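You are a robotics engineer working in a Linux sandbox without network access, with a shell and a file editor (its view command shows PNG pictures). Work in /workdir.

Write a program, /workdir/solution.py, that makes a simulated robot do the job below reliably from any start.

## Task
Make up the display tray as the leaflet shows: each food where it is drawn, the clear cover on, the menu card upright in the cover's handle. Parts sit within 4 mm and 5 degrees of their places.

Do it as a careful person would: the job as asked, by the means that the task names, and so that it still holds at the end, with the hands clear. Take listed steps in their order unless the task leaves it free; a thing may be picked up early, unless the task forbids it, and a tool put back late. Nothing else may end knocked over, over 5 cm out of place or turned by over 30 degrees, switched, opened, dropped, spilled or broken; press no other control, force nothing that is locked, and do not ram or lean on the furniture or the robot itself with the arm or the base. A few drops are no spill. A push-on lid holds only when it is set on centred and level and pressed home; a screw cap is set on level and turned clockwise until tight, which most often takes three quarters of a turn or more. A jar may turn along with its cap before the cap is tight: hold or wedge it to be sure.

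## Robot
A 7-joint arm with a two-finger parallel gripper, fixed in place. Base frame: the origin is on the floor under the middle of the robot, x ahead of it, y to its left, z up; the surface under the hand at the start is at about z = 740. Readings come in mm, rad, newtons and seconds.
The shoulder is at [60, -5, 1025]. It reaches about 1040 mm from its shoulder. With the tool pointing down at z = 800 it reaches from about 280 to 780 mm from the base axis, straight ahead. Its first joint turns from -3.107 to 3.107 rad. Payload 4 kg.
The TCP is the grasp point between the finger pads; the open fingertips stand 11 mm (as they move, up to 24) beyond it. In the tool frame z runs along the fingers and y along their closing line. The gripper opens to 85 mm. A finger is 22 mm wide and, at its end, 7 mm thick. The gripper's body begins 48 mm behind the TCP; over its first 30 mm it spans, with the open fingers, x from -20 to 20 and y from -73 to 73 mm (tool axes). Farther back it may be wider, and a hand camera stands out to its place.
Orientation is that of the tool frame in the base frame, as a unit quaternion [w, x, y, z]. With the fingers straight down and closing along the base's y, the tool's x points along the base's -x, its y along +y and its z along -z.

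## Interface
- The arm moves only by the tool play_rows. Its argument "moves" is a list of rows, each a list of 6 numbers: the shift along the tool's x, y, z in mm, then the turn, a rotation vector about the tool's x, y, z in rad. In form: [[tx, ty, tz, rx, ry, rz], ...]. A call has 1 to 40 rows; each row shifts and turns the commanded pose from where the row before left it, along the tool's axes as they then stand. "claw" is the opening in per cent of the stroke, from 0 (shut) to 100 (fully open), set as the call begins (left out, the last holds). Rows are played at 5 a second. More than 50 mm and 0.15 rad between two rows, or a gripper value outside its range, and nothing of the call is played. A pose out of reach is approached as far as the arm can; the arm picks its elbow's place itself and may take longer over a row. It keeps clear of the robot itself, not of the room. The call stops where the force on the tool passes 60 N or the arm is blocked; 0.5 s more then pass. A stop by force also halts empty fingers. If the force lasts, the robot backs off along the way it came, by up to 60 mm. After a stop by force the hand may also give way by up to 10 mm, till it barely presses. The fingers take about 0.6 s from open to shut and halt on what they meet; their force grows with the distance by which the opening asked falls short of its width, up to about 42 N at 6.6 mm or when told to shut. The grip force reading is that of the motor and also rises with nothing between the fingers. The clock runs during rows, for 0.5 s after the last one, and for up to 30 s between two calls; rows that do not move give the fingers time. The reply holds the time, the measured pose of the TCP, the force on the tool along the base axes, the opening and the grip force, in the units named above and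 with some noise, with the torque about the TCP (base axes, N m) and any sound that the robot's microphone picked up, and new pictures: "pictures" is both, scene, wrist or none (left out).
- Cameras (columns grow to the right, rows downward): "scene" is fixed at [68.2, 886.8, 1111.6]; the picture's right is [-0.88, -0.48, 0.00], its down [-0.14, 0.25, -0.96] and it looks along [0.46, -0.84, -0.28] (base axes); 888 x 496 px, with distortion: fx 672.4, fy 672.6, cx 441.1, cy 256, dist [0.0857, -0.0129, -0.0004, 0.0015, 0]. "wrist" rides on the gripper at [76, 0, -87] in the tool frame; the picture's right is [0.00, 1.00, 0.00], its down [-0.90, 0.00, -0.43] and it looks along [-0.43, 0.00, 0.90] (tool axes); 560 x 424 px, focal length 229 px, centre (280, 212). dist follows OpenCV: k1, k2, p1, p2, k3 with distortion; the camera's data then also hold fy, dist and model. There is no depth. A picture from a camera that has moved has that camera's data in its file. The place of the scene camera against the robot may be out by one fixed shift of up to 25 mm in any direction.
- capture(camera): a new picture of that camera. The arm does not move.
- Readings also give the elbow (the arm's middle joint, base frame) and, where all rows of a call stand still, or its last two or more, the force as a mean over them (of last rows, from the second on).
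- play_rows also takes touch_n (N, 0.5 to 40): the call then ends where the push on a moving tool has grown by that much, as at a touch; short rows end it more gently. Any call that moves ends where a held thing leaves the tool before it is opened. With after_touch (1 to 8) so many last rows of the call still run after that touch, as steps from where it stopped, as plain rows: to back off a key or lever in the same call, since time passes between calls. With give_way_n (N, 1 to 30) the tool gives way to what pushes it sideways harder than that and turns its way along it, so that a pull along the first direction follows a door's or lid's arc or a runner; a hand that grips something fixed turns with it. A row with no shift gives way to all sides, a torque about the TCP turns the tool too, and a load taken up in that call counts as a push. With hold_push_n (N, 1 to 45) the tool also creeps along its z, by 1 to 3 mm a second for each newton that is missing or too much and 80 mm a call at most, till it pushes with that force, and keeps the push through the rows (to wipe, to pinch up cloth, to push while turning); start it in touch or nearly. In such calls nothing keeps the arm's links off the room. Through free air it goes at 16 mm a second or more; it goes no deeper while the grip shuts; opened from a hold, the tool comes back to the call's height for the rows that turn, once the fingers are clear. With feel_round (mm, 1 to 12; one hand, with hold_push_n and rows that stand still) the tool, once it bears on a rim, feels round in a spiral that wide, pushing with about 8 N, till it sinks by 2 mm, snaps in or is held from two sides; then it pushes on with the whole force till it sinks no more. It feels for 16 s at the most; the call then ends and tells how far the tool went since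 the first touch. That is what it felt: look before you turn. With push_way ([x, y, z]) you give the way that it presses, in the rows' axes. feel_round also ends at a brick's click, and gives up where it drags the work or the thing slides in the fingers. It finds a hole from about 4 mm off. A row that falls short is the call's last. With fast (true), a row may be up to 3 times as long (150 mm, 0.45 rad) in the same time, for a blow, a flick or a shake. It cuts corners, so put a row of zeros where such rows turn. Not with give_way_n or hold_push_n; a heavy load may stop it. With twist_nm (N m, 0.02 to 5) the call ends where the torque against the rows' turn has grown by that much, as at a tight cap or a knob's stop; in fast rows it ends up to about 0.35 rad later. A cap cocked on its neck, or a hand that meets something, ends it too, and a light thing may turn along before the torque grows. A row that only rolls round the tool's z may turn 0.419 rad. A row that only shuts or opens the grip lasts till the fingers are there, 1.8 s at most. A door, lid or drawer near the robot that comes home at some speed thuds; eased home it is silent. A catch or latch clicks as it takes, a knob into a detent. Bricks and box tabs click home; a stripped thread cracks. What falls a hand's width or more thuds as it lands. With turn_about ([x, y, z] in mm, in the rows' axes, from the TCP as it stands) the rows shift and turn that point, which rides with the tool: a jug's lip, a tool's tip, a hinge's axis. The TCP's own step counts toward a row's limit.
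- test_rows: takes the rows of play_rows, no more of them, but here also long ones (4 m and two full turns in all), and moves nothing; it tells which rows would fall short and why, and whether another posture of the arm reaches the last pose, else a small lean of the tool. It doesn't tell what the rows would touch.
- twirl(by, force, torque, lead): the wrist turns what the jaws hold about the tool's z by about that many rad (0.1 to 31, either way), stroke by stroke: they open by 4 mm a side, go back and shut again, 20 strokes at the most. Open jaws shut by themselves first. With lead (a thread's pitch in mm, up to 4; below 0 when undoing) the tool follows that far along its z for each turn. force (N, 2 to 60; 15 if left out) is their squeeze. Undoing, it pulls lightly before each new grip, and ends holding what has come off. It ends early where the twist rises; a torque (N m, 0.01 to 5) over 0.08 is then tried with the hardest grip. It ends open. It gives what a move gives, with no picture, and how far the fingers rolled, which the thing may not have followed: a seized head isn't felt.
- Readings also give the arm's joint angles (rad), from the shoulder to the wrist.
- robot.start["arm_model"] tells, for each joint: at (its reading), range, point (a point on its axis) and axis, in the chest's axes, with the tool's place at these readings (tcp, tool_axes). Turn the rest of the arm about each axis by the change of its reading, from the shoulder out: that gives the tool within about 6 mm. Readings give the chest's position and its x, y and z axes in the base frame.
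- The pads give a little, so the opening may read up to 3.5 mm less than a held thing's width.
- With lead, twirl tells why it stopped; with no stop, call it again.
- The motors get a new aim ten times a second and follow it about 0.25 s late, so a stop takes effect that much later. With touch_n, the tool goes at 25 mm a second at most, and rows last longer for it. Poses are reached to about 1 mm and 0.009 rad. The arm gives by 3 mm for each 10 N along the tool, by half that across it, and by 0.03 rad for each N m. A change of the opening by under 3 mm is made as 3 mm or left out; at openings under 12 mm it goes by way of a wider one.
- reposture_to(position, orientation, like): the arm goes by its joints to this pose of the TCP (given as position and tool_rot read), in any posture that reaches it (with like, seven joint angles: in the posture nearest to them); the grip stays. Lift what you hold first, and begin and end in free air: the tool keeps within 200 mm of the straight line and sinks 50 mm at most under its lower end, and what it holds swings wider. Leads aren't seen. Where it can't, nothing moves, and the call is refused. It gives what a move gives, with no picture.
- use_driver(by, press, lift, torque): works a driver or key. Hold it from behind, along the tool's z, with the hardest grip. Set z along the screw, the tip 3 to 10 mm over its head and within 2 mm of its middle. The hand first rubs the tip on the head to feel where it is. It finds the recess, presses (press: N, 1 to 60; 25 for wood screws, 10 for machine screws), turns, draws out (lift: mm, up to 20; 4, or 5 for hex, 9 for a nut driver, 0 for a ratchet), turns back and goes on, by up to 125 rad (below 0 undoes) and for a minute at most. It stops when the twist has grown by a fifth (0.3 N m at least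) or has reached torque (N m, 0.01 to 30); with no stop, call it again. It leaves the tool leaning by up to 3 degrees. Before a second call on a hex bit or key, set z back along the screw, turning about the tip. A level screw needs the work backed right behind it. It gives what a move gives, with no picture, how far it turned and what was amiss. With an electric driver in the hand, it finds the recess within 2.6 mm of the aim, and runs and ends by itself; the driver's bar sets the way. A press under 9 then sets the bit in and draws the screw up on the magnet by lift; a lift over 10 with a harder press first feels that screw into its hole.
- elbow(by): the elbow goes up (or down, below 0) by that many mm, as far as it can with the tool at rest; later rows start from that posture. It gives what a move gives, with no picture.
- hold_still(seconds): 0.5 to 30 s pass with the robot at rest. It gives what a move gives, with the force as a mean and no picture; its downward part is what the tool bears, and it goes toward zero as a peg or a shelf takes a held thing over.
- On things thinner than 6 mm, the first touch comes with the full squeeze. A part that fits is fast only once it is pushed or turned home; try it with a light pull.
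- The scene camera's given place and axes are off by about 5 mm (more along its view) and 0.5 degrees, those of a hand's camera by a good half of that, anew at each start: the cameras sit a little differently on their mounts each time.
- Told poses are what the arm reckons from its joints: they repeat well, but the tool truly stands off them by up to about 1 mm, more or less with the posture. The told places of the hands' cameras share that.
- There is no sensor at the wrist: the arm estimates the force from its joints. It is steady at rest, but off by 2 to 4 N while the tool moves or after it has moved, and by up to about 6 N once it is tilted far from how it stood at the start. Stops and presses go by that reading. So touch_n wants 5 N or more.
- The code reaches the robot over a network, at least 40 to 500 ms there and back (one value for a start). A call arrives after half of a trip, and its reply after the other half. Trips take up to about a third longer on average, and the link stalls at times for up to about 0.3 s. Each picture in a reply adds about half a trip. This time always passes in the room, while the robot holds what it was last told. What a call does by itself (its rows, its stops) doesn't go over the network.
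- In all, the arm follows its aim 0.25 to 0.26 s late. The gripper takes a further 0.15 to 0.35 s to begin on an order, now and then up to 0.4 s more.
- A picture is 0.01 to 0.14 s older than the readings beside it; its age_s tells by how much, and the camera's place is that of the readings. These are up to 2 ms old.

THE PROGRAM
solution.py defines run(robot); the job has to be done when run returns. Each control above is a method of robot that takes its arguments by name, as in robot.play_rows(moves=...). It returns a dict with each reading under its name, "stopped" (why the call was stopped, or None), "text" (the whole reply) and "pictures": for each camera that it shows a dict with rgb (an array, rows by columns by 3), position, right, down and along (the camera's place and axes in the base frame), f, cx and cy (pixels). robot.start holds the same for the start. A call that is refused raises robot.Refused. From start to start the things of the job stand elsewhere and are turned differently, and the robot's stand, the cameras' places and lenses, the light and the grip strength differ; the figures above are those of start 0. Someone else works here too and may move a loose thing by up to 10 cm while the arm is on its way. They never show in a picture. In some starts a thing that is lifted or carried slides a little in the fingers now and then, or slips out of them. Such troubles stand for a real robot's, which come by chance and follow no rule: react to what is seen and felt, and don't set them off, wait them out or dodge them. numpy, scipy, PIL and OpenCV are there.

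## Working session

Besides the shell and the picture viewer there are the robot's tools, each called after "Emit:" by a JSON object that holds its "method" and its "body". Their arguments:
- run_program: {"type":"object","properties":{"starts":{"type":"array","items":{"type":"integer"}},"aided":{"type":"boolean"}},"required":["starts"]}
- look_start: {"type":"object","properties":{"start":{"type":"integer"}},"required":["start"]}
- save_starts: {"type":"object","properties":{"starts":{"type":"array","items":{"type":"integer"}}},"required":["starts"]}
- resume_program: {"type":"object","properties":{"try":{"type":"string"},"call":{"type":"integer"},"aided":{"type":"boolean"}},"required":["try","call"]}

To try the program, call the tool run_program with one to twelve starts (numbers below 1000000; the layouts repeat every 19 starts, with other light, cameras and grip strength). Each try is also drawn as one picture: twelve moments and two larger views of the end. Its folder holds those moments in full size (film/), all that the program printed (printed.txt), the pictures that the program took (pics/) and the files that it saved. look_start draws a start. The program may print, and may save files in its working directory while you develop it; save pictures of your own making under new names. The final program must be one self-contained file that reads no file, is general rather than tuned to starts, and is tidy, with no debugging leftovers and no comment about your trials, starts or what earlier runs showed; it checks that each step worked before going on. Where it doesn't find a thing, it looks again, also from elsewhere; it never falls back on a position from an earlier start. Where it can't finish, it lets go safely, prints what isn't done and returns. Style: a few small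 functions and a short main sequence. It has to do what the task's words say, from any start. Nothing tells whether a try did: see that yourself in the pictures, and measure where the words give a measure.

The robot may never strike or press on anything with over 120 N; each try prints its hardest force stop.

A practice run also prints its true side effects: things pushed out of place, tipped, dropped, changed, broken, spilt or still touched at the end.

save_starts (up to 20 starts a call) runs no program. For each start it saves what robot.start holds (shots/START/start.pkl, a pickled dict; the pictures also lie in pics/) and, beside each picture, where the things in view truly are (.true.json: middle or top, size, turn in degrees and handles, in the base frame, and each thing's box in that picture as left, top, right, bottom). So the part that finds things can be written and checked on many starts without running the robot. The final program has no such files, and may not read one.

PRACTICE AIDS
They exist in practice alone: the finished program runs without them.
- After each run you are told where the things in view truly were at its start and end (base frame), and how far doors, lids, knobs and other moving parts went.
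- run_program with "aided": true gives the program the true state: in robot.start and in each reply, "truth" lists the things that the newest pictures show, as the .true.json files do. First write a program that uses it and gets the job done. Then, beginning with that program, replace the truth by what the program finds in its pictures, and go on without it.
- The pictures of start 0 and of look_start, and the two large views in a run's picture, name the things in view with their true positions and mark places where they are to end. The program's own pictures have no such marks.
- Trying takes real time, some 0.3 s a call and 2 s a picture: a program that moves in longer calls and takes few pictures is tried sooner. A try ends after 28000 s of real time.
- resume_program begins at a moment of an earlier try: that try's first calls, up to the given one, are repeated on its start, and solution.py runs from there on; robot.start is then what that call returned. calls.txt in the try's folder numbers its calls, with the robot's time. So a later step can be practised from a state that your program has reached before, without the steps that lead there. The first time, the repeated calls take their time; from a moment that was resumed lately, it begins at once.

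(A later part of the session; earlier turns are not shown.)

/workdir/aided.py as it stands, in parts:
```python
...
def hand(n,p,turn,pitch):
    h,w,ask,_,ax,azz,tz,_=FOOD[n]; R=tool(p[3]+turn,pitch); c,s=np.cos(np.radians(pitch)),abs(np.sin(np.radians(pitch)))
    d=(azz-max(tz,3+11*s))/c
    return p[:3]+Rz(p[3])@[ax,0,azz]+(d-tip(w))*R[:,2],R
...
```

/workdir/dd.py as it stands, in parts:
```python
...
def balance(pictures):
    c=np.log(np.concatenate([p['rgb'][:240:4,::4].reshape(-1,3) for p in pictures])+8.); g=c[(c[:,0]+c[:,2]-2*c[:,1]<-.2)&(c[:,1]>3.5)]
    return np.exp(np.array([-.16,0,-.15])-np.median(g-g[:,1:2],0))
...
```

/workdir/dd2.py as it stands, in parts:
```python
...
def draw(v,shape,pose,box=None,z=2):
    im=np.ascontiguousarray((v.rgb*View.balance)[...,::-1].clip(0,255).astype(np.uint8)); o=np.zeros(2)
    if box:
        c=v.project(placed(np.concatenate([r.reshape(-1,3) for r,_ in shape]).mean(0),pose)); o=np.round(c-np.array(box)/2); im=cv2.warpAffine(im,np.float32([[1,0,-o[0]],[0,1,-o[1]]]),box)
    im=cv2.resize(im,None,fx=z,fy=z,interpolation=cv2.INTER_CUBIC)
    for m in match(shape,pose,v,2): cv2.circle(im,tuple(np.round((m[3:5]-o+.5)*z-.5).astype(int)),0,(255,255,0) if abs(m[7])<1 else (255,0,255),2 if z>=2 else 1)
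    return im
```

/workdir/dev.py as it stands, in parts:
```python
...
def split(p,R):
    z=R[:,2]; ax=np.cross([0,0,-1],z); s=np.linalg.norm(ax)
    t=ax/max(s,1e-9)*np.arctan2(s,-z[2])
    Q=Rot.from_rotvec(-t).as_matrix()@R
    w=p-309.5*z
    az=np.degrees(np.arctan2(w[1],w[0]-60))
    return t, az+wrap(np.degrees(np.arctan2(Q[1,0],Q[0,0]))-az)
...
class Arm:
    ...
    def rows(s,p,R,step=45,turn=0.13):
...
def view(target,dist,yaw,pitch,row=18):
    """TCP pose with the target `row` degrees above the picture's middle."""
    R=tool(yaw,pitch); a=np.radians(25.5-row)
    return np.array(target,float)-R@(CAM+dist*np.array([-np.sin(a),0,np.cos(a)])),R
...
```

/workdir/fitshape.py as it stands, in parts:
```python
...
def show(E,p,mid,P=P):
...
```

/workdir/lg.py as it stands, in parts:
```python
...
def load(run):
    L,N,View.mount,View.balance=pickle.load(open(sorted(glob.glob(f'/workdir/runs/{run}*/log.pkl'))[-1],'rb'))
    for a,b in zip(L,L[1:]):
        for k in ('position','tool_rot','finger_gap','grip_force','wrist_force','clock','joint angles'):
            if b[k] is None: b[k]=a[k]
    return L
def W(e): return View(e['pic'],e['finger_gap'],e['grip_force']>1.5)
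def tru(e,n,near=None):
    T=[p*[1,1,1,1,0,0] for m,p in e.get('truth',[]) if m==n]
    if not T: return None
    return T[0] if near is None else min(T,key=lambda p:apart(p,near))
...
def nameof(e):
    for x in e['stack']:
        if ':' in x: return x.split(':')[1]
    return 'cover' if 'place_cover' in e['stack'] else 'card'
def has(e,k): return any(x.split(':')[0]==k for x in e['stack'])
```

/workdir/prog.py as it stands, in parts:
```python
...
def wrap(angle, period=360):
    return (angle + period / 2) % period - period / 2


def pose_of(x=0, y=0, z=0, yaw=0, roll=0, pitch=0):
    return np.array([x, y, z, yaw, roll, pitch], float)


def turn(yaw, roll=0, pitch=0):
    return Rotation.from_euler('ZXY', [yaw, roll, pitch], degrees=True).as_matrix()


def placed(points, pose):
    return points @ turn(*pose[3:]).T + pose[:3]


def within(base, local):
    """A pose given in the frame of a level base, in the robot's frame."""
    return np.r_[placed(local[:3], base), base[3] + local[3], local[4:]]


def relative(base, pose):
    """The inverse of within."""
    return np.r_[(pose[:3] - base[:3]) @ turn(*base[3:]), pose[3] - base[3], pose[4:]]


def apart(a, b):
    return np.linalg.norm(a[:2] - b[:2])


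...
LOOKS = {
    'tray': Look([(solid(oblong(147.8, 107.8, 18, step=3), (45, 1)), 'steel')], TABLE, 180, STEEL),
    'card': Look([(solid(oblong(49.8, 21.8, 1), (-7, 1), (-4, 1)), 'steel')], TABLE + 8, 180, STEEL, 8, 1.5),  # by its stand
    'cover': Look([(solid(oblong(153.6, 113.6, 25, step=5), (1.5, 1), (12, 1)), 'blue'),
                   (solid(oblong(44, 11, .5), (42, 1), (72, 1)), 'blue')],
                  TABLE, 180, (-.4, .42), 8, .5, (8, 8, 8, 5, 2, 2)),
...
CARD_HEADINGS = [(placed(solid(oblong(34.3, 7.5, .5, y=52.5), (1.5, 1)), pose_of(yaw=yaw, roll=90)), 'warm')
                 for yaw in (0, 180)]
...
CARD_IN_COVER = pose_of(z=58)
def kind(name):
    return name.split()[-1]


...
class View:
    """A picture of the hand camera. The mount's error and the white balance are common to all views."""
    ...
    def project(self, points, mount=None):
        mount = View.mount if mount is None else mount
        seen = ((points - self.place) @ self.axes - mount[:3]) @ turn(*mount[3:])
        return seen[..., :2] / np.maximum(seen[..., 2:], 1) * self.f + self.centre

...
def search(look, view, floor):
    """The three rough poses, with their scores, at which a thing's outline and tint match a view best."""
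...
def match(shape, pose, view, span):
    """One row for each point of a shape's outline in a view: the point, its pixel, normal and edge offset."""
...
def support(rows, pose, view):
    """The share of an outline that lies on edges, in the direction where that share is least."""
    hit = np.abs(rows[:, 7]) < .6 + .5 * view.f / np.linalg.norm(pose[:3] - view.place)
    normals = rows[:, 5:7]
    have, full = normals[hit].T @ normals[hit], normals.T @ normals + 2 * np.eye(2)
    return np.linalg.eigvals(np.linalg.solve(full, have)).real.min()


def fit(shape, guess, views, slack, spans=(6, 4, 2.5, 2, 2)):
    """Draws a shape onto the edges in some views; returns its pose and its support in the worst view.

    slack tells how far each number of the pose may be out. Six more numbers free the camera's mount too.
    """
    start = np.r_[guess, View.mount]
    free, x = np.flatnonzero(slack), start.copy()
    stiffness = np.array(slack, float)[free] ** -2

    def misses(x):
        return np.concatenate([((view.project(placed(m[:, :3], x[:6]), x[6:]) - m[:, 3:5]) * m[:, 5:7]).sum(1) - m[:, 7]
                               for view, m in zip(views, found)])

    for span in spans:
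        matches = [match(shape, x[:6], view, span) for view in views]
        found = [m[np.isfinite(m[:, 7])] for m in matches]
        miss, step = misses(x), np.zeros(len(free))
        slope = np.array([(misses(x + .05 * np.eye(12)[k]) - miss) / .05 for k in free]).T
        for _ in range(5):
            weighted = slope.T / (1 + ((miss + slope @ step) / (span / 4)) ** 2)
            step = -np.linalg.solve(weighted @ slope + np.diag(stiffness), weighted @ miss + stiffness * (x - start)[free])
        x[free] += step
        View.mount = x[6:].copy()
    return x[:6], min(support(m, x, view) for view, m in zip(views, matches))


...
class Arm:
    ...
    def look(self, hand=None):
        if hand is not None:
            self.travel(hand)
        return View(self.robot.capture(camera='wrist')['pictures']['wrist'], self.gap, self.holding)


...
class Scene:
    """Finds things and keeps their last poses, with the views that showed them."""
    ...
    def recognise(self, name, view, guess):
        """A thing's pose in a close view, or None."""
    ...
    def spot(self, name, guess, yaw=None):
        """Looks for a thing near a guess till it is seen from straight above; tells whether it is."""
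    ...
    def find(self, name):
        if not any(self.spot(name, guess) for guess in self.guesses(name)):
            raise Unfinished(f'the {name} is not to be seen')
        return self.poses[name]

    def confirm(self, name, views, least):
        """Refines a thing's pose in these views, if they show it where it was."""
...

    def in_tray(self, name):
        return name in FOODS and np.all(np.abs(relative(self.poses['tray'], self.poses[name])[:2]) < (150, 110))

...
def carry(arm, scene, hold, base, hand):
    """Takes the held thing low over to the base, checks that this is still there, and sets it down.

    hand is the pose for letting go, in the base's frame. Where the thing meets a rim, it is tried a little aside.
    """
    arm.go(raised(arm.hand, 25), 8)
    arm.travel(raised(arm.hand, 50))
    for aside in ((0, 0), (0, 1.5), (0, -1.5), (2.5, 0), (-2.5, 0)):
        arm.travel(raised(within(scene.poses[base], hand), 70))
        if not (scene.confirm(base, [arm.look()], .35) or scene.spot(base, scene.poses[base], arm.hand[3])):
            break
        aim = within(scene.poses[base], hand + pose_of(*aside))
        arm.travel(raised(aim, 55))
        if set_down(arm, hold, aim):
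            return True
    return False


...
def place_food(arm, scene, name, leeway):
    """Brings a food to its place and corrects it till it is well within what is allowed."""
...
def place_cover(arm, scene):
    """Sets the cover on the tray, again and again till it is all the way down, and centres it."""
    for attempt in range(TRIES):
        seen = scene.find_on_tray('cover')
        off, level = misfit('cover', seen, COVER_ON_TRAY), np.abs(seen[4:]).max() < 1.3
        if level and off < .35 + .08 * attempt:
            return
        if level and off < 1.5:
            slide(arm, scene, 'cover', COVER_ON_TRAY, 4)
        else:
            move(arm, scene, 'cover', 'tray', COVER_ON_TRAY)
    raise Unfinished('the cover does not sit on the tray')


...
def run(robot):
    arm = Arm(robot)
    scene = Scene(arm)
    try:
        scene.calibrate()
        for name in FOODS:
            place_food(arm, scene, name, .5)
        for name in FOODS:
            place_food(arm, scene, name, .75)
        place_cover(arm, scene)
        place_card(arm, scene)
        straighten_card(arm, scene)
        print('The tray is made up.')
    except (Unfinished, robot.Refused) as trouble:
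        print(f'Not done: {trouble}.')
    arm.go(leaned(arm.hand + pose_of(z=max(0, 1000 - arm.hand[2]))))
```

```bash
cd /workdir && python t13.py 034_start46 | cut -c1-130; grep -n "cover\|tray" runs/034_start46/notes.txt; python - <<'E'
from lg import *
L=load('034_start46')
ims=[]
for i in (237,253):
    pass
idx=[i for i,e in enumerate(L) if 'pic' in e and nameof(e)=='cover' and has(e,'place_cover')]; print(idx)
for i in idx: print(i+1,L[i]['stack'][-3:],tru(L[i],'tray'),tru(L[i],'cover'))
e=L[idx[-1]]; v=W(e); T=e['poses']['tray']
im=draw(v,LOOKS['tray'].shape+WELLS,T,None,2); cv2.imwrite('v/show.png',im[:640])
E
```

```text
034_start46 cal [-0.35  1.21  1.17  0.18  0.08  0.36] best [ 1.94  1.24  1.58  0.36  0.14 -0.11] rms 2.15 > 1.39
13 tray world [0.04 0.63] cam [0.36 0.47] after [-0.37 -0.43] [ 533.   43.  948. -129.   -0.   -0.]
15 tray world [0.26 1.06] cam [-0.99  0.43] after [ 0.82 -0.15] [544.  43. 903. -39.  -0.  -0.]
17 tray world [0.04 0.96] cam [-0.58 -0.69] after [0.61 0.72] [544.  56. 968.  51.  -0.   0.]
19 tray world [0.73 0.83] cam [1.1  0.04] after [-1.31  0.28] [531.  55. 923. 141.  -0.   0.]
21 fritter world [-1.3   0.61] cam [-1.29  0.56] after [ 0.12 -1.08] [531. 384. 847.  39.   0.  -0.]
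23 fritter world [-0.94 -0.05] cam [0.91 0.2 ] after [-2.32 -0.07] [590. 431. 830. -73.  -0.  -0.]
39 fritter world [-0.69  1.69] cam [-1.79  0.34] after [ 0.81 -0.66] [470.  77. 846.  10.  -0.   0.]
41 rice world [-2.89  1.72] cam [-3.26  0.75] after [ 3.11 -1.43] [534. 471. 846.  45.  -0.  -0.]
43 rice world [-1.01  0.25] cam [-0.3   0.92] after [-0.79 -1.07] [581. 512. 831.   3.   1.   4.]
59 rice world [-0.53  0.57] cam [-0.69  0.32] after [-0.84 -0.63] [404.  97. 846.  16.   0.  -0.]
61 chicken world [-1.44  1.39] cam [-1.95  0.4 ] after [ 1.05 -0.81] [526. 308. 847.  34.  -0.  -0.]
63 chicken world [-1.32  0.38] cam [-0.56  1.13] after [-0.49 -1.39] [583. 349. 832.   8.  -0.  -0.]
79 chicken world [0.3  0.65] cam [-0.62 -0.33] after [-0.89  0.58] [561.  48. 847.   5.   0.  -0.]
81 tempeh world [-0.86  0.9 ] cam [-1.24 -0.15] after [0.5  0.07] [433. 466. 848.  51.  -0.  -0.]
83 tempeh world [-0.44  0.04] cam [-0.05  0.4 ] after [-0.94 -0.32] [479. 527. 835.   1.   0.  -0.]
119 tempeh world [-0.1   0.93] cam [-0.93 -0.01] after [-0.36 -0.02] [372.  40. 848.   7.  -0.   0.]
121 tempeh world [-0.76  1.28] cam [-1.39 -0.47] after [0.68 0.52] [432. 466. 849.  51.  -0.  -0.]
123 tempeh world [-0.55  0.16] cam [-0.52  0.22] after [-0.93 -0.4 ] [433. 417. 849.  48.  -0.   0.]
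125 tempeh world [-0.67  0.49] cam [-0.56  0.56] after [-0.28 -0.52] [485. 473. 835.   6.  -0.  -0.]
141 tempeh world [0.1  0.58] cam [-0.57 -0.12] after [-0.87  0.19] [358.  16. 847.   3.  -0.   0.]
143 melon world [-1.14  1.71] cam [-2.05 -0.13] after [1.08 0.18] [423. 282. 848.  38.  -0.  -0.]
145 melon world [-0.14  0.63] cam [-0.62  0.14] after [-0.32  0.01] [490. 339. 834.  -1.  -0.  -0.]
161 melon world [0.81 2.11] cam [-2.16 -0.59] after [1.36 1.1 ] [529. -31. 848.  -4.  -0.   0.]
181 melon world [0.99 1.83] cam [-1.89 -0.79] after [0.96 1.42] [529. -29. 848.  -4.  -0.   0.]
183 corn world [-0.01  0.52] cam [-0.38 -0.32] after [-1.54  0.56] [429. 355. 849.  44.  -0.  -0.]
185 corn world [-0.7   0.73] cam [-1.01  0.05] after [0.23 0.15] [486. 409. 840.  41.   0.  -0.]
201 corn world [-0.12  1.11] cam [-1.11  0.11] after [-0.34 -0.3 ] [446.   0. 848.  -0.  -0.   0.]
203 fritter world [-0.15  2.09] cam [-2.08 -0.21] after [1.25 0.32] [472.  78. 847.  11.  -0.  -0.]
205 rice world [-0.27  1.36] cam [-1.38 -0.09] after [0.22 0.13] [403.  98. 848.  16.  -0.   0.]
224 chicken world [0.78 0.88] cam [-0.81 -0.77] after [-0.61  1.4 ] [562.  48. 847.   5.   0.  -0.]
226 tempeh world [0.06 0.96] cam [-0.94 -0.16] after [-0.36  0.24] [370.  40. 847.   7.   0.  -0.]
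228 tempeh world [0.36 0.86] cam [-0.83 -0.37] after [-0.51  0.61] [357.  18. 848.   3.   0.  -0.]
230 melon world [0.6  0.61] cam [-0.65 -0.5 ] after [-1.01  0.87] [529. -29. 847.  -4.  -0.  -0.]
232 corn world [-0.02  2.45] cam [-2.45  0.04] after [ 1.8  -0.16] [444.  -1. 847.  -0.   0.  -0.]
3:20 find tray (-0.1 1.0 0.0 -0.1) 
52:235 find cover (-1.0 -0.5 -1.1 0.4) 
54:253 find cover (-0.7 0.6 0.0 0.7) 
55:253 cover (0.3 0.9 0.0 -0.1 0.1 0) true (-1.2 2.8 0.0 0.0)
58:273 find cover (-0.8 0.8 0.1 0.6) 
[234, 236, 244, 252]
235 ['spot:cover', 'look_over:cover', 'look'] [541.  44. 740. -23.   0.   0.] [ 650. -312.  740.  -10.    0.    0.]
237 ['move:cover', 'pick_up:cover', 'look'] [541.  44. 740. -23.   0.   0.] [ 650. -312.  740.  -10.    0.    0.]
245 ['move:cover', 'carry', 'look'] [541.  44. 740. -23.   0.   0.] [540.  48. 847. -23.   0.   0.]
253 ['spot:cover', 'look_over:cover', 'look'] [541.  44. 740. -23.   0.   0.] [541.  47. 777. -23.   0.   0.]
```

View /workdir/v/show.png

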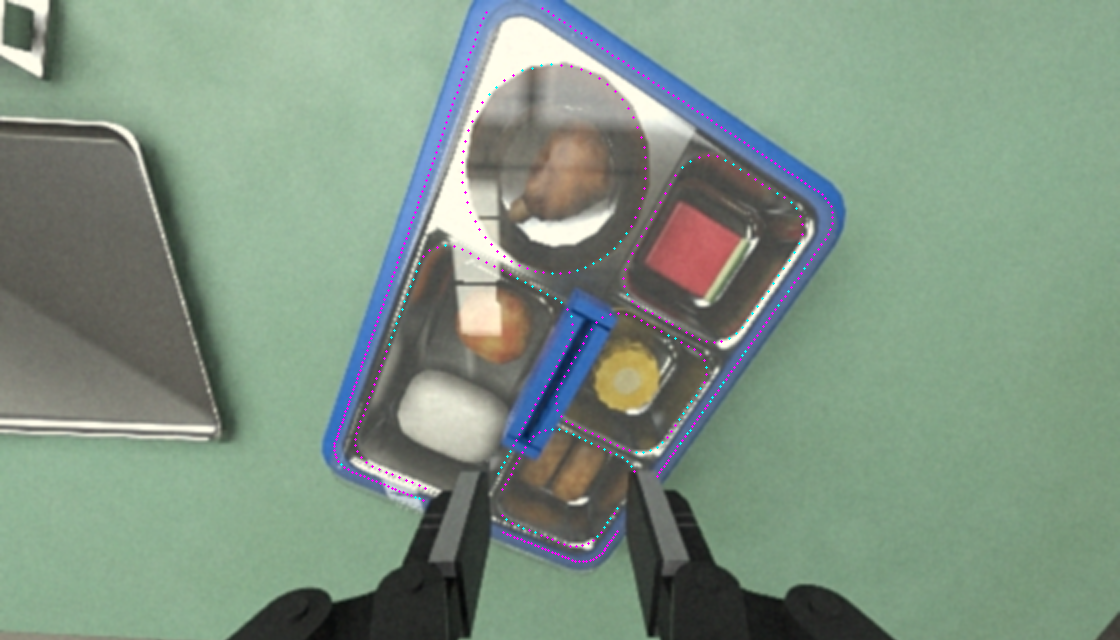

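```bash
cd /workdir && cat > t16.py <<'E'
# accuracy of recognise on logged close views
from lg import *
import sys,collections,time,prog
class A: pass
def cases(pats):
    C=[]
    for pat in pats:
      for p in sorted(glob.glob(f'runs/{pat}*/log.pkl')):
        run=p.split('/')[1]; L=load(run)
        for i,e in enumerate(L):
            if 'pic' in e and 'truth' in e and len(e['stack'])>2 and e['stack'][-2].startswith('look_over:') and has(e,'spot'):
                n=e['stack'][-2].split(':')[1]
                if n not in FOODS: continue
                cam=np.array(e['pic']['position']); t=tru(e,kind(n),cam); T=tru(e,'tray')
                if t is None or apart(t,cam)>25 or e['grip_force']>.5: continue
                C.append(dict(run=run,i=i+1,n=n,t=t,T=T,e={k:e[k] for k in('pic','finger_gap','grip_force')},mount=View.mount.copy(),bal=View.balance.copy(),tray=e['poses'].get('tray') if 'poses' in e else T))
    return C
if __name__=='__main__':
    C=cases(['027','033','034']); pickle.dump(C,open('cases.pkl','wb')); print(len(C))
E
python t16.py; cat > t17.py <<'E'
from lg import *
import sys,collections,time,prog
C=pickle.load(open('cases.pkl','rb')); R=collections.defaultdict(list)
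for c in C:
    k=kind(c['n'])
    if k not in sys.argv[1:] and len(sys.argv)>1: continue
    View.mount,View.balance=c['mount'],c['bal']; v=W(c['e']); sc=Scene(None); t=c['t']
    q=sc.recognise(c['n'],v,t)
    if q is None: print('none',c['run'],c['i'],k); continue
    per=LOOKS[k].period; T=c['T']
    if T is not None and np.all(np.abs(relative(T,t)[:2])<(150,110)):
        T2,sh=fit(LOOKS['tray'].shape,T,[v],LOOKS['tray'].slack); d=relative(T2,q)-relative(T,t); tag=k+' in'
    else: d=relative(t,q); tag=k+' out'; sh=1
    d[3]=wrap(d[3],per); R[tag].append(d[[0,1,3]])
    if abs(d[3])>2.2 or (np.hypot(*d[:2])>2 and 'in' in tag) or np.hypot(*d[:2])>3.5: print(c['run'],c['i'],tag,d[[0,1,3]],'%.2f'%sh)
for k in sorted(R): a=np.array(R[k]); print(k,len(a),'mean',a.mean(0),'sd',a.std(0))
E
time python t17.py
```

```text
414
Still running in the background as job /tmp/bash_jobs.1000/b7fcfb803f71 (pid 7730).
```

```bash
cd /workdir; ls /tmp/bash_jobs.1000/b7fcfb803f71; cat /tmp/bash_jobs.1000/b7fcfb803f71/stdout /tmp/bash_jobs.1000/b7fcfb803f71/stderr; ps aux | grep t17 | head -3; free -m
```

```text
pid
rc
stderr
stdout
waiter
414
027_start20 101 chicken in [ 0.64 -1.27 -2.43] 0.81
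027_start21 158 tempeh in [ 5.23 30.55  0.71] 0.86
027_start21 174 tempeh in [ 1.43 30.49  0.67] 0.86
027_start22 32 fritter out [ 73.63 -41.07 161.18] 1.00
027_start22 48 fritter out [ 75.   -41.62 -27.76] 1.00
027_start22 56 fritter out [ 73.95 -41.28 158.26] 1.00
027_start22 72 fritter out [ 76.11 -42.28 -35.67] 1.00
027_start22 80 fritter out [ 73.44 -41.28 159.1 ] 1.00
027_start25 216 corn in [-1.47 -1.69  0.62] 0.91
027_start25 224 tempeh in [ -0.84 -30.78   1.15] 0.90
027_start25 230 corn in [-1.39 -1.5   0.36] 0.91
027_start36 195 melon in [ -0.08   5.91 179.26] 0.93
027_start36 211 melon in [  4.33  -6.82 -84.52] 0.93
027_start36 217 melon in [-0.15 -3.13 -0.75] 0.93
027_start36 231 melon in [-0.57 -2.62 -1.95] 0.93
027_start36 283 rice in [-0.58  1.99 -0.51] 0.77
027_start36 291 melon in [-0.75 -2.54 -1.7 ] 0.93
033_start22 60 rice in [-3.13 -0.08  0.52] 0.83
033_start22 76 rice in [-2.69 -0.17  0.62] 0.83
033_start22 116 tempeh in [-1.26 -1.62  1.01] 0.55
033_start22 131 tempeh in [-2.01 -0.49  0.5 ] 0.86
033_start22 153 tempeh in [-2.92 -0.92  0.06] 0.81
033_start22 197 rice in [-3.92 -0.06  4.45] 0.83
033_start22 213 rice in [-2.37  0.34 -0.07] 0.84
033_start22 219 tempeh in [-2.92 -0.95 -0.22] 0.83
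034_start36 220 corn in [-2.27 -0.37  0.64] 0.50
034_start43 202 tempeh in [ -1.11 -32.74   1.15] 0.85
034_start45 132 tempeh in [-3.74 30.25  0.68] 0.92
034_start45 146 tempeh in [-1.68 32.07 -0.28] 0.94
034_start46 206 rice in [-0.84  0.03 -4.22] 0.95
034_start46 227 tempeh in [ -1.24 -31.5    0.39] 0.94
034_start48 167 melon in [-0.28 -2.41 -0.44] 0.77
034_start48 195 tempeh in [ -0.5  -31.38   3.43] 0.89
chicken in 40 mean [0.6  0.2  0.14] sd [0.45 0.64 1.08]
chicken out 18 mean [ 0.34 -0.09 -0.02] sd [0.85 0.92 0.42]
corn in 35 mean [-0.42 -0.48  0.27] sd [1.02 0.5  0.81]
corn out 16 mean [-0.59  1.18  0.13] sd [0.79 0.77 0.27]
fritter in 34 mean [-0.3   0.21 -0.2 ] sd [0.61 0.45 0.61]
fritter out 23 mean [16.25 -8.31 18.1 ] sd [30.68 17.52 55.5 ]
melon in 40 mean [-0.05 -0.72  2.18] sd [ 0.86  1.64 31.27]
melon out 19 mean [-0.53  0.79  0.17] sd [0.83 1.04 0.32]
rice in 40 mean [-0.68  0.44 -0.25] sd [0.94 0.64 1.15]
rice out 22 mean [0.98 0.06 0.15] sd [1.33 0.76 0.43]
tempeh in 87 mean [-0.53 -0.44  0.22] sd [1.   9.49 0.67]
tempeh out 40 mean [0.73 0.04 0.4 ] sd [0.82 0.76 0.3 ]

real	11m29.961s
user	11m23.572s
sys	0m7.435s
agent     7876  0.0  0.0   4320  2628 ?        S    03:05   0:00 grep t17
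               total        used        free      shared  buff/cache   available
Mem:            3984         375        3619          13         221        3609
Swap:              0           0           0
```

```bash
cd /workdir && cat > t18.py <<'E'
from lg import *
import sys
C={(c['run'],c['i']):c for c in pickle.load(open('cases.pkl','rb'))}; ims=[]
for a in sys.argv[1:]:
    r,i=a.split(':'); c=C[r,int(i)]; View.mount,View.balance=c['mount'],c['bal']; v=W(c['e']); k=kind(c['n'])
    q,s=fit(LOOKS[k].shape,c['t'],[v],LOOKS[k].slack); T,s2=fit(LOOKS['tray'].shape,c['T'],[v],LOOKS['tray'].slack)
    print(a,relative(c['T'],T)[[0,1,3]],s2,((q-c['t'])[:3]@turn(c['T'][3]))[:2],s,c['mount'])
    im=draw(v,LOOKS['tray'].shape,T,None,2)
    for m in match(LOOKS[k].shape,q,v,2): cv2.circle(im,tuple(np.round((m[3:5]+.5)*2-.5).astype(int)),0,(255,255,0) if abs(m[7])<1 else (255,0,255),2)
    ims.append(im[0:600,200:920])
cv2.imwrite('v/show.png',np.vstack([np.hstack((ims+[ims[0]*0]*2)[j:j+2]) for j in range(0,len(ims),2)]))
E
python t18.py 033_start22:60 033_start22:153 027_start36:217 034_start48:167
```

```text
033_start22:60 [-0.   -0.75 -0.24] 0.8291452446121839 [-2.93 -0.43] 0.8613433732320747 [-1.49 -1.07  8.5   0.23  0.26  0.39]
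033_start22:153 [-0.   -0.54 -0.04] 0.8144933083028756 [-2.94 -1.37] 0.6254787558539505 [-1.49 -1.07  8.5   0.23  0.26  0.39]
027_start36:217 [-0.27  1.98  0.09] 0.9345946525415679 [-0.52  2.27] 0.7635868773921536 [ 0.08 -3.45  1.44  0.   -0.56  0.08]
034_start48:167 [0.98 1.31 0.57] 0.7710378732861806 [ 1.21 -0.19] 0.8062486406247117 [-0.48  2.89 -0.59  0.02 -0.33  0.07]
```

View /workdir/v/show.png

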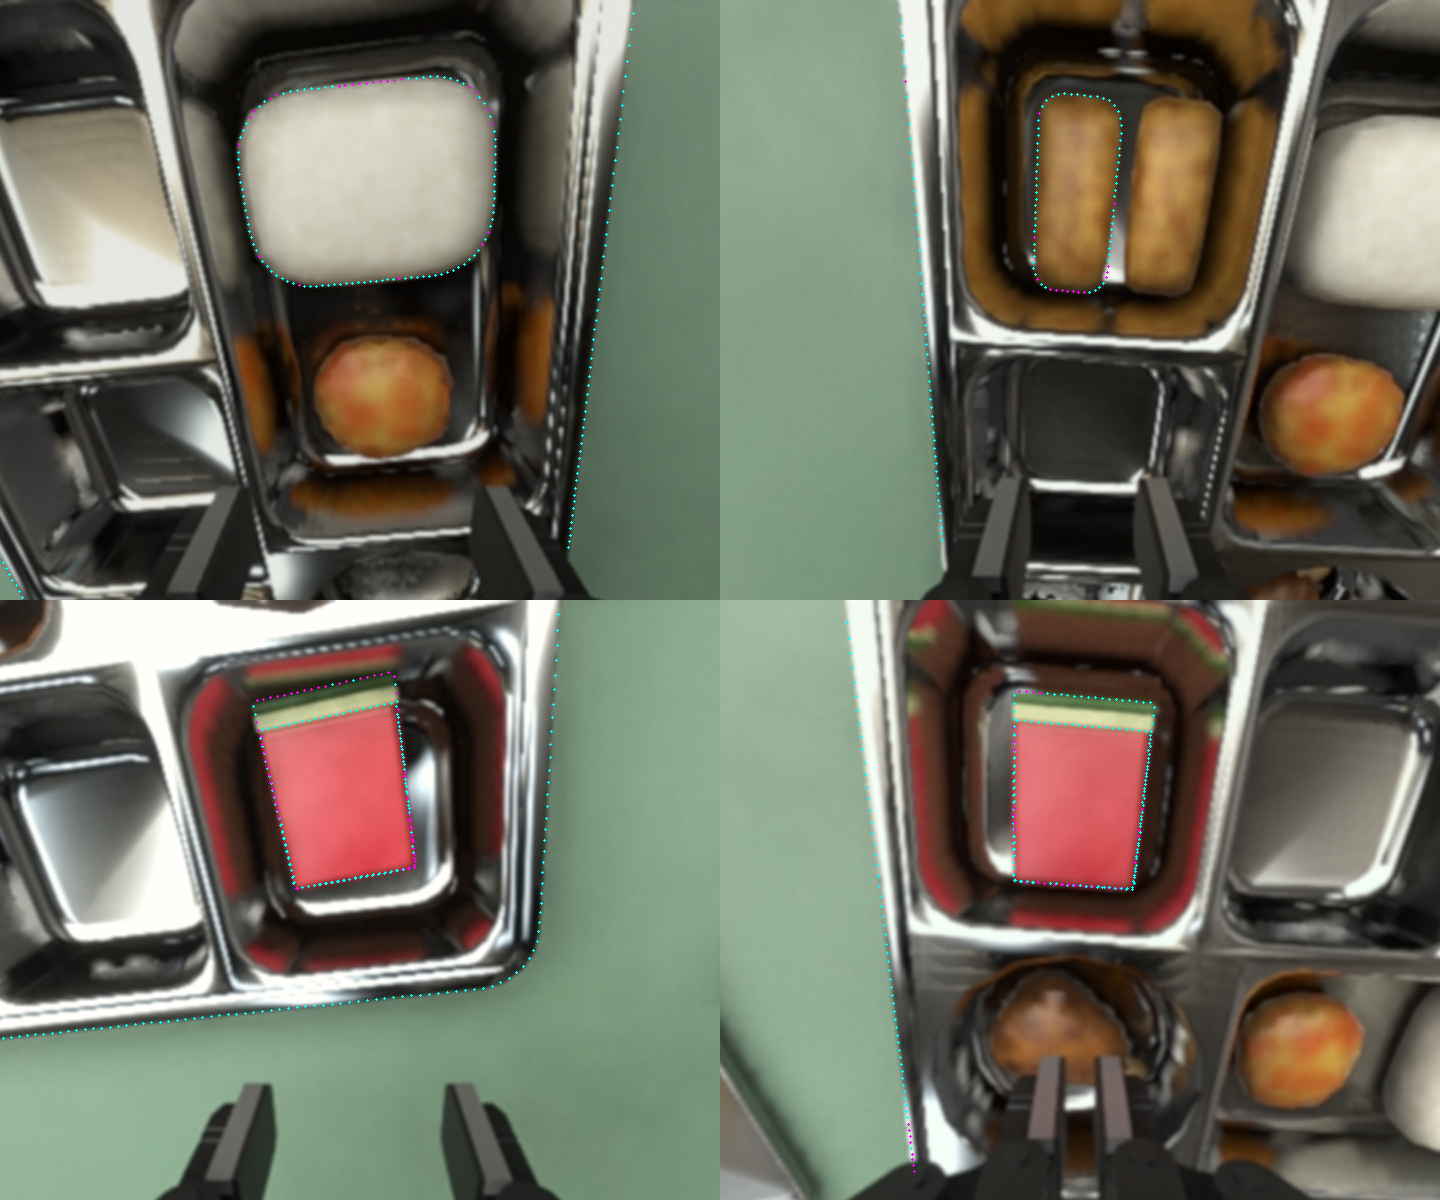

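```bash
cd /workdir && python - <<'E'
s=open('prog.py').read()
def rep(a,b):
    global s
    assert s.count(a)==1,(s.count(a),a)
    s=s.replace(a,b)
rep('''    normals = rows[:, 5:7]
    have, full = normals[hit].T @ normals[hit], normals.T @ normals + 2 * np.eye(2)
''','''    moved = view.project(placed(rows[:, :3], pose)[:, None] + np.eye(3))
    normals = ((moved[:, :2] - view.project(placed(rows[:, :3], pose))[:, None]) * rows[:, None, 5:7]).sum(2)
    normals /= np.linalg.norm(normals, axis=1, keepdims=True) + 1e-9
    have, full = normals[hit].T @ normals[hit], normals.T @ normals + 2 * np.eye(2)
''')
rep('''    moved = view.project(placed(rows[:, :3], pose)[:, None] + np.eye(3))
    normals = ((moved[:, :2] - view.project(placed(rows[:, :3], pose))[:, None]) * rows[:, None, 5:7]).sum(2)
''','''    moved = view.project(placed(rows[:, :3], pose)[:, None] + [[0, 0, 0], [1, 0, 0], [0, 1, 0]])
    normals = ((moved[:, 1:] - moved[:, :1]) * rows[:, None, 5:7]).sum(2)
''')
rep("return x[:6], min(support(m, x, view)","return x[:6], min(support(m, x[:6], view)")
open('prog.py','w').write(s)
E
python t18.py 033_start22:60 033_start22:153 027_start36:217 034_start48:167; cat > t19.py <<'E'
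from lg import *
C=pickle.load(open('cases.pkl','rb')); look=LOOKS['rice']; E=[]
for c in C:
    if c['n']!='rice': continue
    View.mount,View.balance=c['mount'],c['bal']; v=W(c['e']); t=c['t']
    sc,rough=min(search(look,v,t[2]),key=lambda r:apart(r[1],t)); out=[wrap(rough[3]-t[3],180)]
    for st,sp in ((rough,(6,4,2.5,2,2)),(rough,(6,6,4,4,2.5,2,2)),(t,(6,4,2.5,2,2))):
        q,s=fit(look.shape,st,[v],look.slack,sp); out+=[wrap(q[3]-t[3],180),s]
    q,s=max((fit(look.shape,rough+pose_of(yaw=y),[v],look.slack) for y in (-4,0,4)),key=lambda f:f[1]); out+=[wrap(q[3]-t[3],180),s]
    E.append(out)
    if np.abs(out[1::2]).max()>1.6: print(c['run'],c['i'],np.array(out))
print(np.std(E,0),np.mean(E,0))
E
time python t19.py
```

```text
033_start22:60 [-0.   -0.75 -0.24] 6.657527285014453e-08 [-2.93 -0.43] 0.8723614216250837 [-1.49 -1.07  8.5   0.23  0.26  0.39]
033_start22:153 [-0.   -0.54 -0.04] 4.082949667250091e-08 [-2.94 -1.37] 0.6356750133811091 [-1.49 -1.07  8.5   0.23  0.26  0.39]
027_start36:217 [-0.27  1.98  0.09] 0.9390171315913305 [-0.52  2.27] 0.7642898561128554 [ 0.08 -3.45  1.44  0.   -0.56  0.08]
034_start48:167 [0.98 1.31 0.57] 0.7968399444226338 [ 1.21 -0.19] 0.806411875626244 [-0.48  2.89 -0.59  0.02 -0.33  0.07]
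033_start22 197 [ 2.5   4.3   0.5  -0.47  0.84 -0.41  0.85  4.25  0.51]
034_start46 206 [-12.83  -3.3    0.36   0.14   0.55   0.24   0.54   0.19   0.55]
[2.69 0.85 0.16 0.49 0.15 0.48 0.15 0.74 0.15] [-0.65 -0.07  0.71 -0.11  0.72 -0.11  0.72 -0.03  0.72]
real	1m18.236s
user	1m17.988s
sys	0m0.596s
```

```bash
cd /workdir && sed -i 's/spans=(6, 4, 2.5, 2, 2)):/spans=(6, 6, 4, 4, 2.5, 2, 2)):/' prog.py && cat > t20.py <<'E'
from lg import *
import collections
R=collections.defaultdict(list)
for p in sorted(glob.glob('runs/03[34]*/log.pkl')):
    run=p.split('/')[1]; L=load(run)
    for i,e in enumerate(L):
        if 'pic' in e and e['stack'][-2:]==['carry','look']:
            n=nameof(e); b='cover' if n=='card' else 'tray'; v=View(e['pic'],e['finger_gap'],True); P=e['poses'][b]; look=LOOKS[b]
            q,s=fit(look.shape,P,[v],look.slack); o=match(look.shape,P,v,6)[:,7]
            o2=[np.mean(np.abs(match(look.shape,P+pose_of(*d),v,6)[:,7])<5) for d in((15,10),(-10,15))]
            R[kind(n)].append((s,len(o),np.mean(np.abs(o)<5),apart(q,P),max(o2)))
for k,a in R.items(): a=np.array(a); print(k,len(a),'share<.35: %d'%(a[:,0]<.35).sum(),'min',a.min(0),'med',np.median(a,0),'max',a.max(0))
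E
python t20.py
```

```text
fritter 12 share<.35: 0 min [  0.4  108.     0.6    0.25   0.  ] med [  0.7  121.5    1.     0.73   0.19] max [  0.96 197.     1.     1.42   0.51]
rice 12 share<.35: 0 min [ 0.54 78.    0.9   0.5   0.02] med [  0.9  104.5    1.     0.98   0.13] max [  0.96 124.     1.     1.98   0.35]
chicken 12 share<.35: 0 min [ 0.69 91.    0.94  0.37  0.03] med [ 0.78 96.    1.    0.84  0.14] max [  0.85 101.     1.     2.31   0.45]
tempeh 58 share<.35: 0 min [  0.6  117.     0.95   0.08   0.02] med [  0.92 130.     1.     0.38   0.13] max [  0.97 161.     1.     2.17   0.52]
melon 11 share<.35: 0 min [  0.62 106.     0.91   0.57   0.02] med [  0.77 121.     1.     1.08   0.17] max [  0.95 131.     1.     1.71   0.5 ]
corn 11 share<.35: 0 min [  0.4  117.     0.9    0.26   0.01] med [  0.87 149.     1.     0.93   0.22] max [  0.93 205.     1.     1.34   0.56]
cover 11 share<.35: 4 min [  0.18 174.     0.95   0.2    0.05] med [  0.41 180.     1.     0.63   0.23] max [  0.97 246.     1.     2.14   0.5 ]
card 11 share<.35: 0 min [  0.85 214.     0.95   0.23   0.18] med [  0.93 240.     0.99   0.41   0.21] max [  0.95 279.     1.     1.32   0.28]
```

```bash
cd /workdir && python - <<'E'
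s=open('prog.py').read()
def rep(a,b):
    global s
    assert s.count(a)==1,(s.count(a),a)
    s=s.replace(a,b)
rep('''    def in_tray(self, name):''','''    def unmoved(self, name, view):
        """Whether those edges of a thing that a view shows are still where they were."""
        offsets = match(LOOKS[name].shape, self.poses[name], view, 6)[:, 7]
        return np.sum(np.abs(offsets) < 5) > .7 * len(offsets)

    def in_tray(self, name):''')
rep('''        if not (scene.confirm(base, [arm.look()], .35) or scene.spot(base, scene.poses[base], arm.hand[3])):
            break
''','''        view = arm.look()
        there = scene.unmoved(base, view) if base == 'tray' else scene.confirm(base, [view], .35)
        if not (there or scene.spot(base, scene.poses[base], arm.hand[3])):
            break
''')
rep('''and centres it."""
''','''and centres it."""
    scene.find('tray')
''')
rep("place_food(arm, scene, name, .5)","place_food(arm, scene, name, .45)")
open('prog.py','w').write(s)
E
cat > t15.py <<'E'
from lg import *
import sys
for p in sorted(glob.glob('runs/027*/log.pkl')+glob.glob('runs/03[3-9]*/log.pkl')):
    run=p.split('/')[1]; L=load(run); idx=[i for i,e in enumerate(L) if 'pic' in e and e['stack'][-2:]==['find_card_on_cover','look']]
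    for a,b in zip(idx[::2],idx[1::2]):
        views=[W(L[a]),W(L[b])]; tc=tru(L[a],'cover'); tk=[p for m,p in L[a]['truth'] if m=='card'][0]
        look=LOOKS['cover']; cov,sh=fit(look.shape,tc,views,look.slack)
        def hits(c): return min(np.mean(np.abs(match(CARD_HEADINGS,c,v,3)[:,7])<2) for v in views)
        out=[]
        for off in (0,25):
            starts=[within(cov,CARD_IN_COVER+pose_of(y=y+off,z=z)) for y,z in product((-5,0,5),(0,6,12))]
            c=max((fit(CARD_HEADINGS,s,views,(5,5,5,3,0,0))[0] for s in starts),key=hits); out.append((hits(c),c))
        print(run,'cov %.2f'%sh,'card %.2f none %.2f'%(out[0][0],out[1][0]),(relative(cov,out[0][1])-CARD_IN_COVER)[:4],'true',(relative(tc,tk)-CARD_IN_COVER)[[0,1,4]])
E
time python t15.py
```

```text
027_start20 cov 0.74 card 1.00 none 0.28 [-1.26  3.47  0.28 -0.04] true [-1.03  0.96  4.  ]
027_start20 cov 0.76 card 0.98 none 0.33 [-1.3   2.29  0.1   0.1 ] true [-1.03  0.96  2.  ]
027_start21 cov 0.75 card 0.99 none 0.35 [-0.12  0.52  0.13 -0.18] true [-1.02  0.98  0.  ]
027_start25 cov 0.73 card 0.94 none 0.33 [ 0.61 -1.96  0.47  0.2 ] true [ 1.07 -0.93  2.  ]
027_start33 cov 0.71 card 0.54 none 0.30 [-2.12 -3.54  9.57  0.25] true [-0.42  1.96  5.  ]
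027_start33 cov 0.73 card 1.00 none 0.10 [-0.21 -2.42  0.15 -0.14] true [ 0.21 -0.98  2.  ]
027_start36 cov 0.74 card 0.61 none 0.39 [-1.15 -4.56 -0.11  0.05] true [-1.5 -2.4  5. ]
027_start36 cov 0.74 card 0.71 none 0.36 [-1.1  -4.5  -0.02  0.11] true [-1.5 -2.4  5. ]
027_start36 cov 0.75 card 0.96 none 0.34 [-1.04  0.72  0.51 -0.17] true [-1.2   0.75  1.  ]
033_start22 cov 0.75 card 0.94 none 0.19 [ 1.61 -0.03  0.23 -0.36] true [1.99 0.17 0.  ]
033_start36 cov 0.73 card 0.98 none 0.34 [-0.62  2.16  0.07 -0.2 ] true [-0.22  0.97  2.  ]
033_start40 cov 0.75 card 0.99 none 0.35 [0.82 0.   0.12 0.07] true [ 1. -0.  0.]
034_start36 cov 0.73 card 0.96 none 0.39 [ 0.06  1.34  0.32 -0.13] true [-0.22  0.97  2.  ]
034_start42 cov 0.73 card 0.93 none 0.28 [-1.41  0.07  0.17  0.01] true [-0.95 -0.31  0.  ]
034_start43 cov 0.75 card 0.99 none 0.37 [-1.34  1.34  0.3   0.06] true [-2.    0.14  1.  ]
034_start44 cov 0.73 card 0.95 none 0.34 [ 0.65 -1.37  0.24  0.08] true [ 1.07 -0.93  1.  ]
034_start45 cov 0.74 card 0.76 none 0.31 [-1.26  1.9   0.32  0.03] true [-0.93  1.07  2.  ]
034_start46 cov 0.67 card 0.51 none 0.33 [ 0.57  4.78  0.25 -0.06] true [-0.78  1.84  5.  ]
034_start47 cov 0.77 card 0.99 none 0.23 [ 1.04 -1.47  0.16  0.11] true [ 1.   -0.02  1.  ]
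034_start48 cov 0.73 card 0.99 none 0.35 [-1.32  2.36  0.04  0.16] true [-1.14  1.93  3.  ]
real	0m5.961s
user	0m5.805s
sys	0m0.336s
```

```bash
cd /workdir && cat > t14.py <<'E'
from lg import *
import sys
ims=[]
for run in sys.argv[1:]:
    L=load(run); idx=[i for i,e in enumerate(L) if 'pic' in e and e['stack'][-2:]==['find_card_on_cover','look']][:2]
    views=[W(L[i]) for i in idx]; cov,_=fit(LOOKS['cover'].shape,tru(L[idx[0]],'cover'),views,LOOKS['cover'].slack)
    def hits(c): return min(np.mean(np.abs(match(CARD_HEADINGS,c,v,3)[:,7])<2) for v in views)
    F=[fit(CARD_HEADINGS,within(cov*[1,1,1,1,0,0],CARD_IN_COVER+pose_of(roll=r)),views,(5,1,3,3,3,0))[0] for r in (-5,0,5)]
    c=max(F,key=hits); print(run,[round(hits(f),2) for f in F],relative(cov,c)-CARD_IN_COVER)
    for v in views: ims.append(draw(v,CARD_HEADINGS,c,(160,200),3))
cv2.imwrite('v/show.png',np.vstack([np.hstack((ims+[ims[0]*0]*4)[j:j+4]) for j in range(0,len(ims),4)]))
E
python t14.py 027_start33 034_start46 027_start36 034_start45
```

```text
027_start33 [np.float64(0.96), np.float64(0.96), np.float64(0.53)] [-0.38 -1.42  0.09 -0.04 -5.51  0.  ]
034_start46 [np.float64(1.0), np.float64(0.99), np.float64(0.29)] [ 0.34 -0.98  0.37  0.04 -5.38  0.  ]
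027_start36 [np.float64(0.1), np.float64(0.33), np.float64(1.0)] [-1.28 -0.21  0.05  0.01  4.13  0.  ]
034_start45 [np.float64(0.89), np.float64(0.89), np.float64(0.22)] [-1.1  -0.62  0.15 -0.08 -2.47  0.  ]
```

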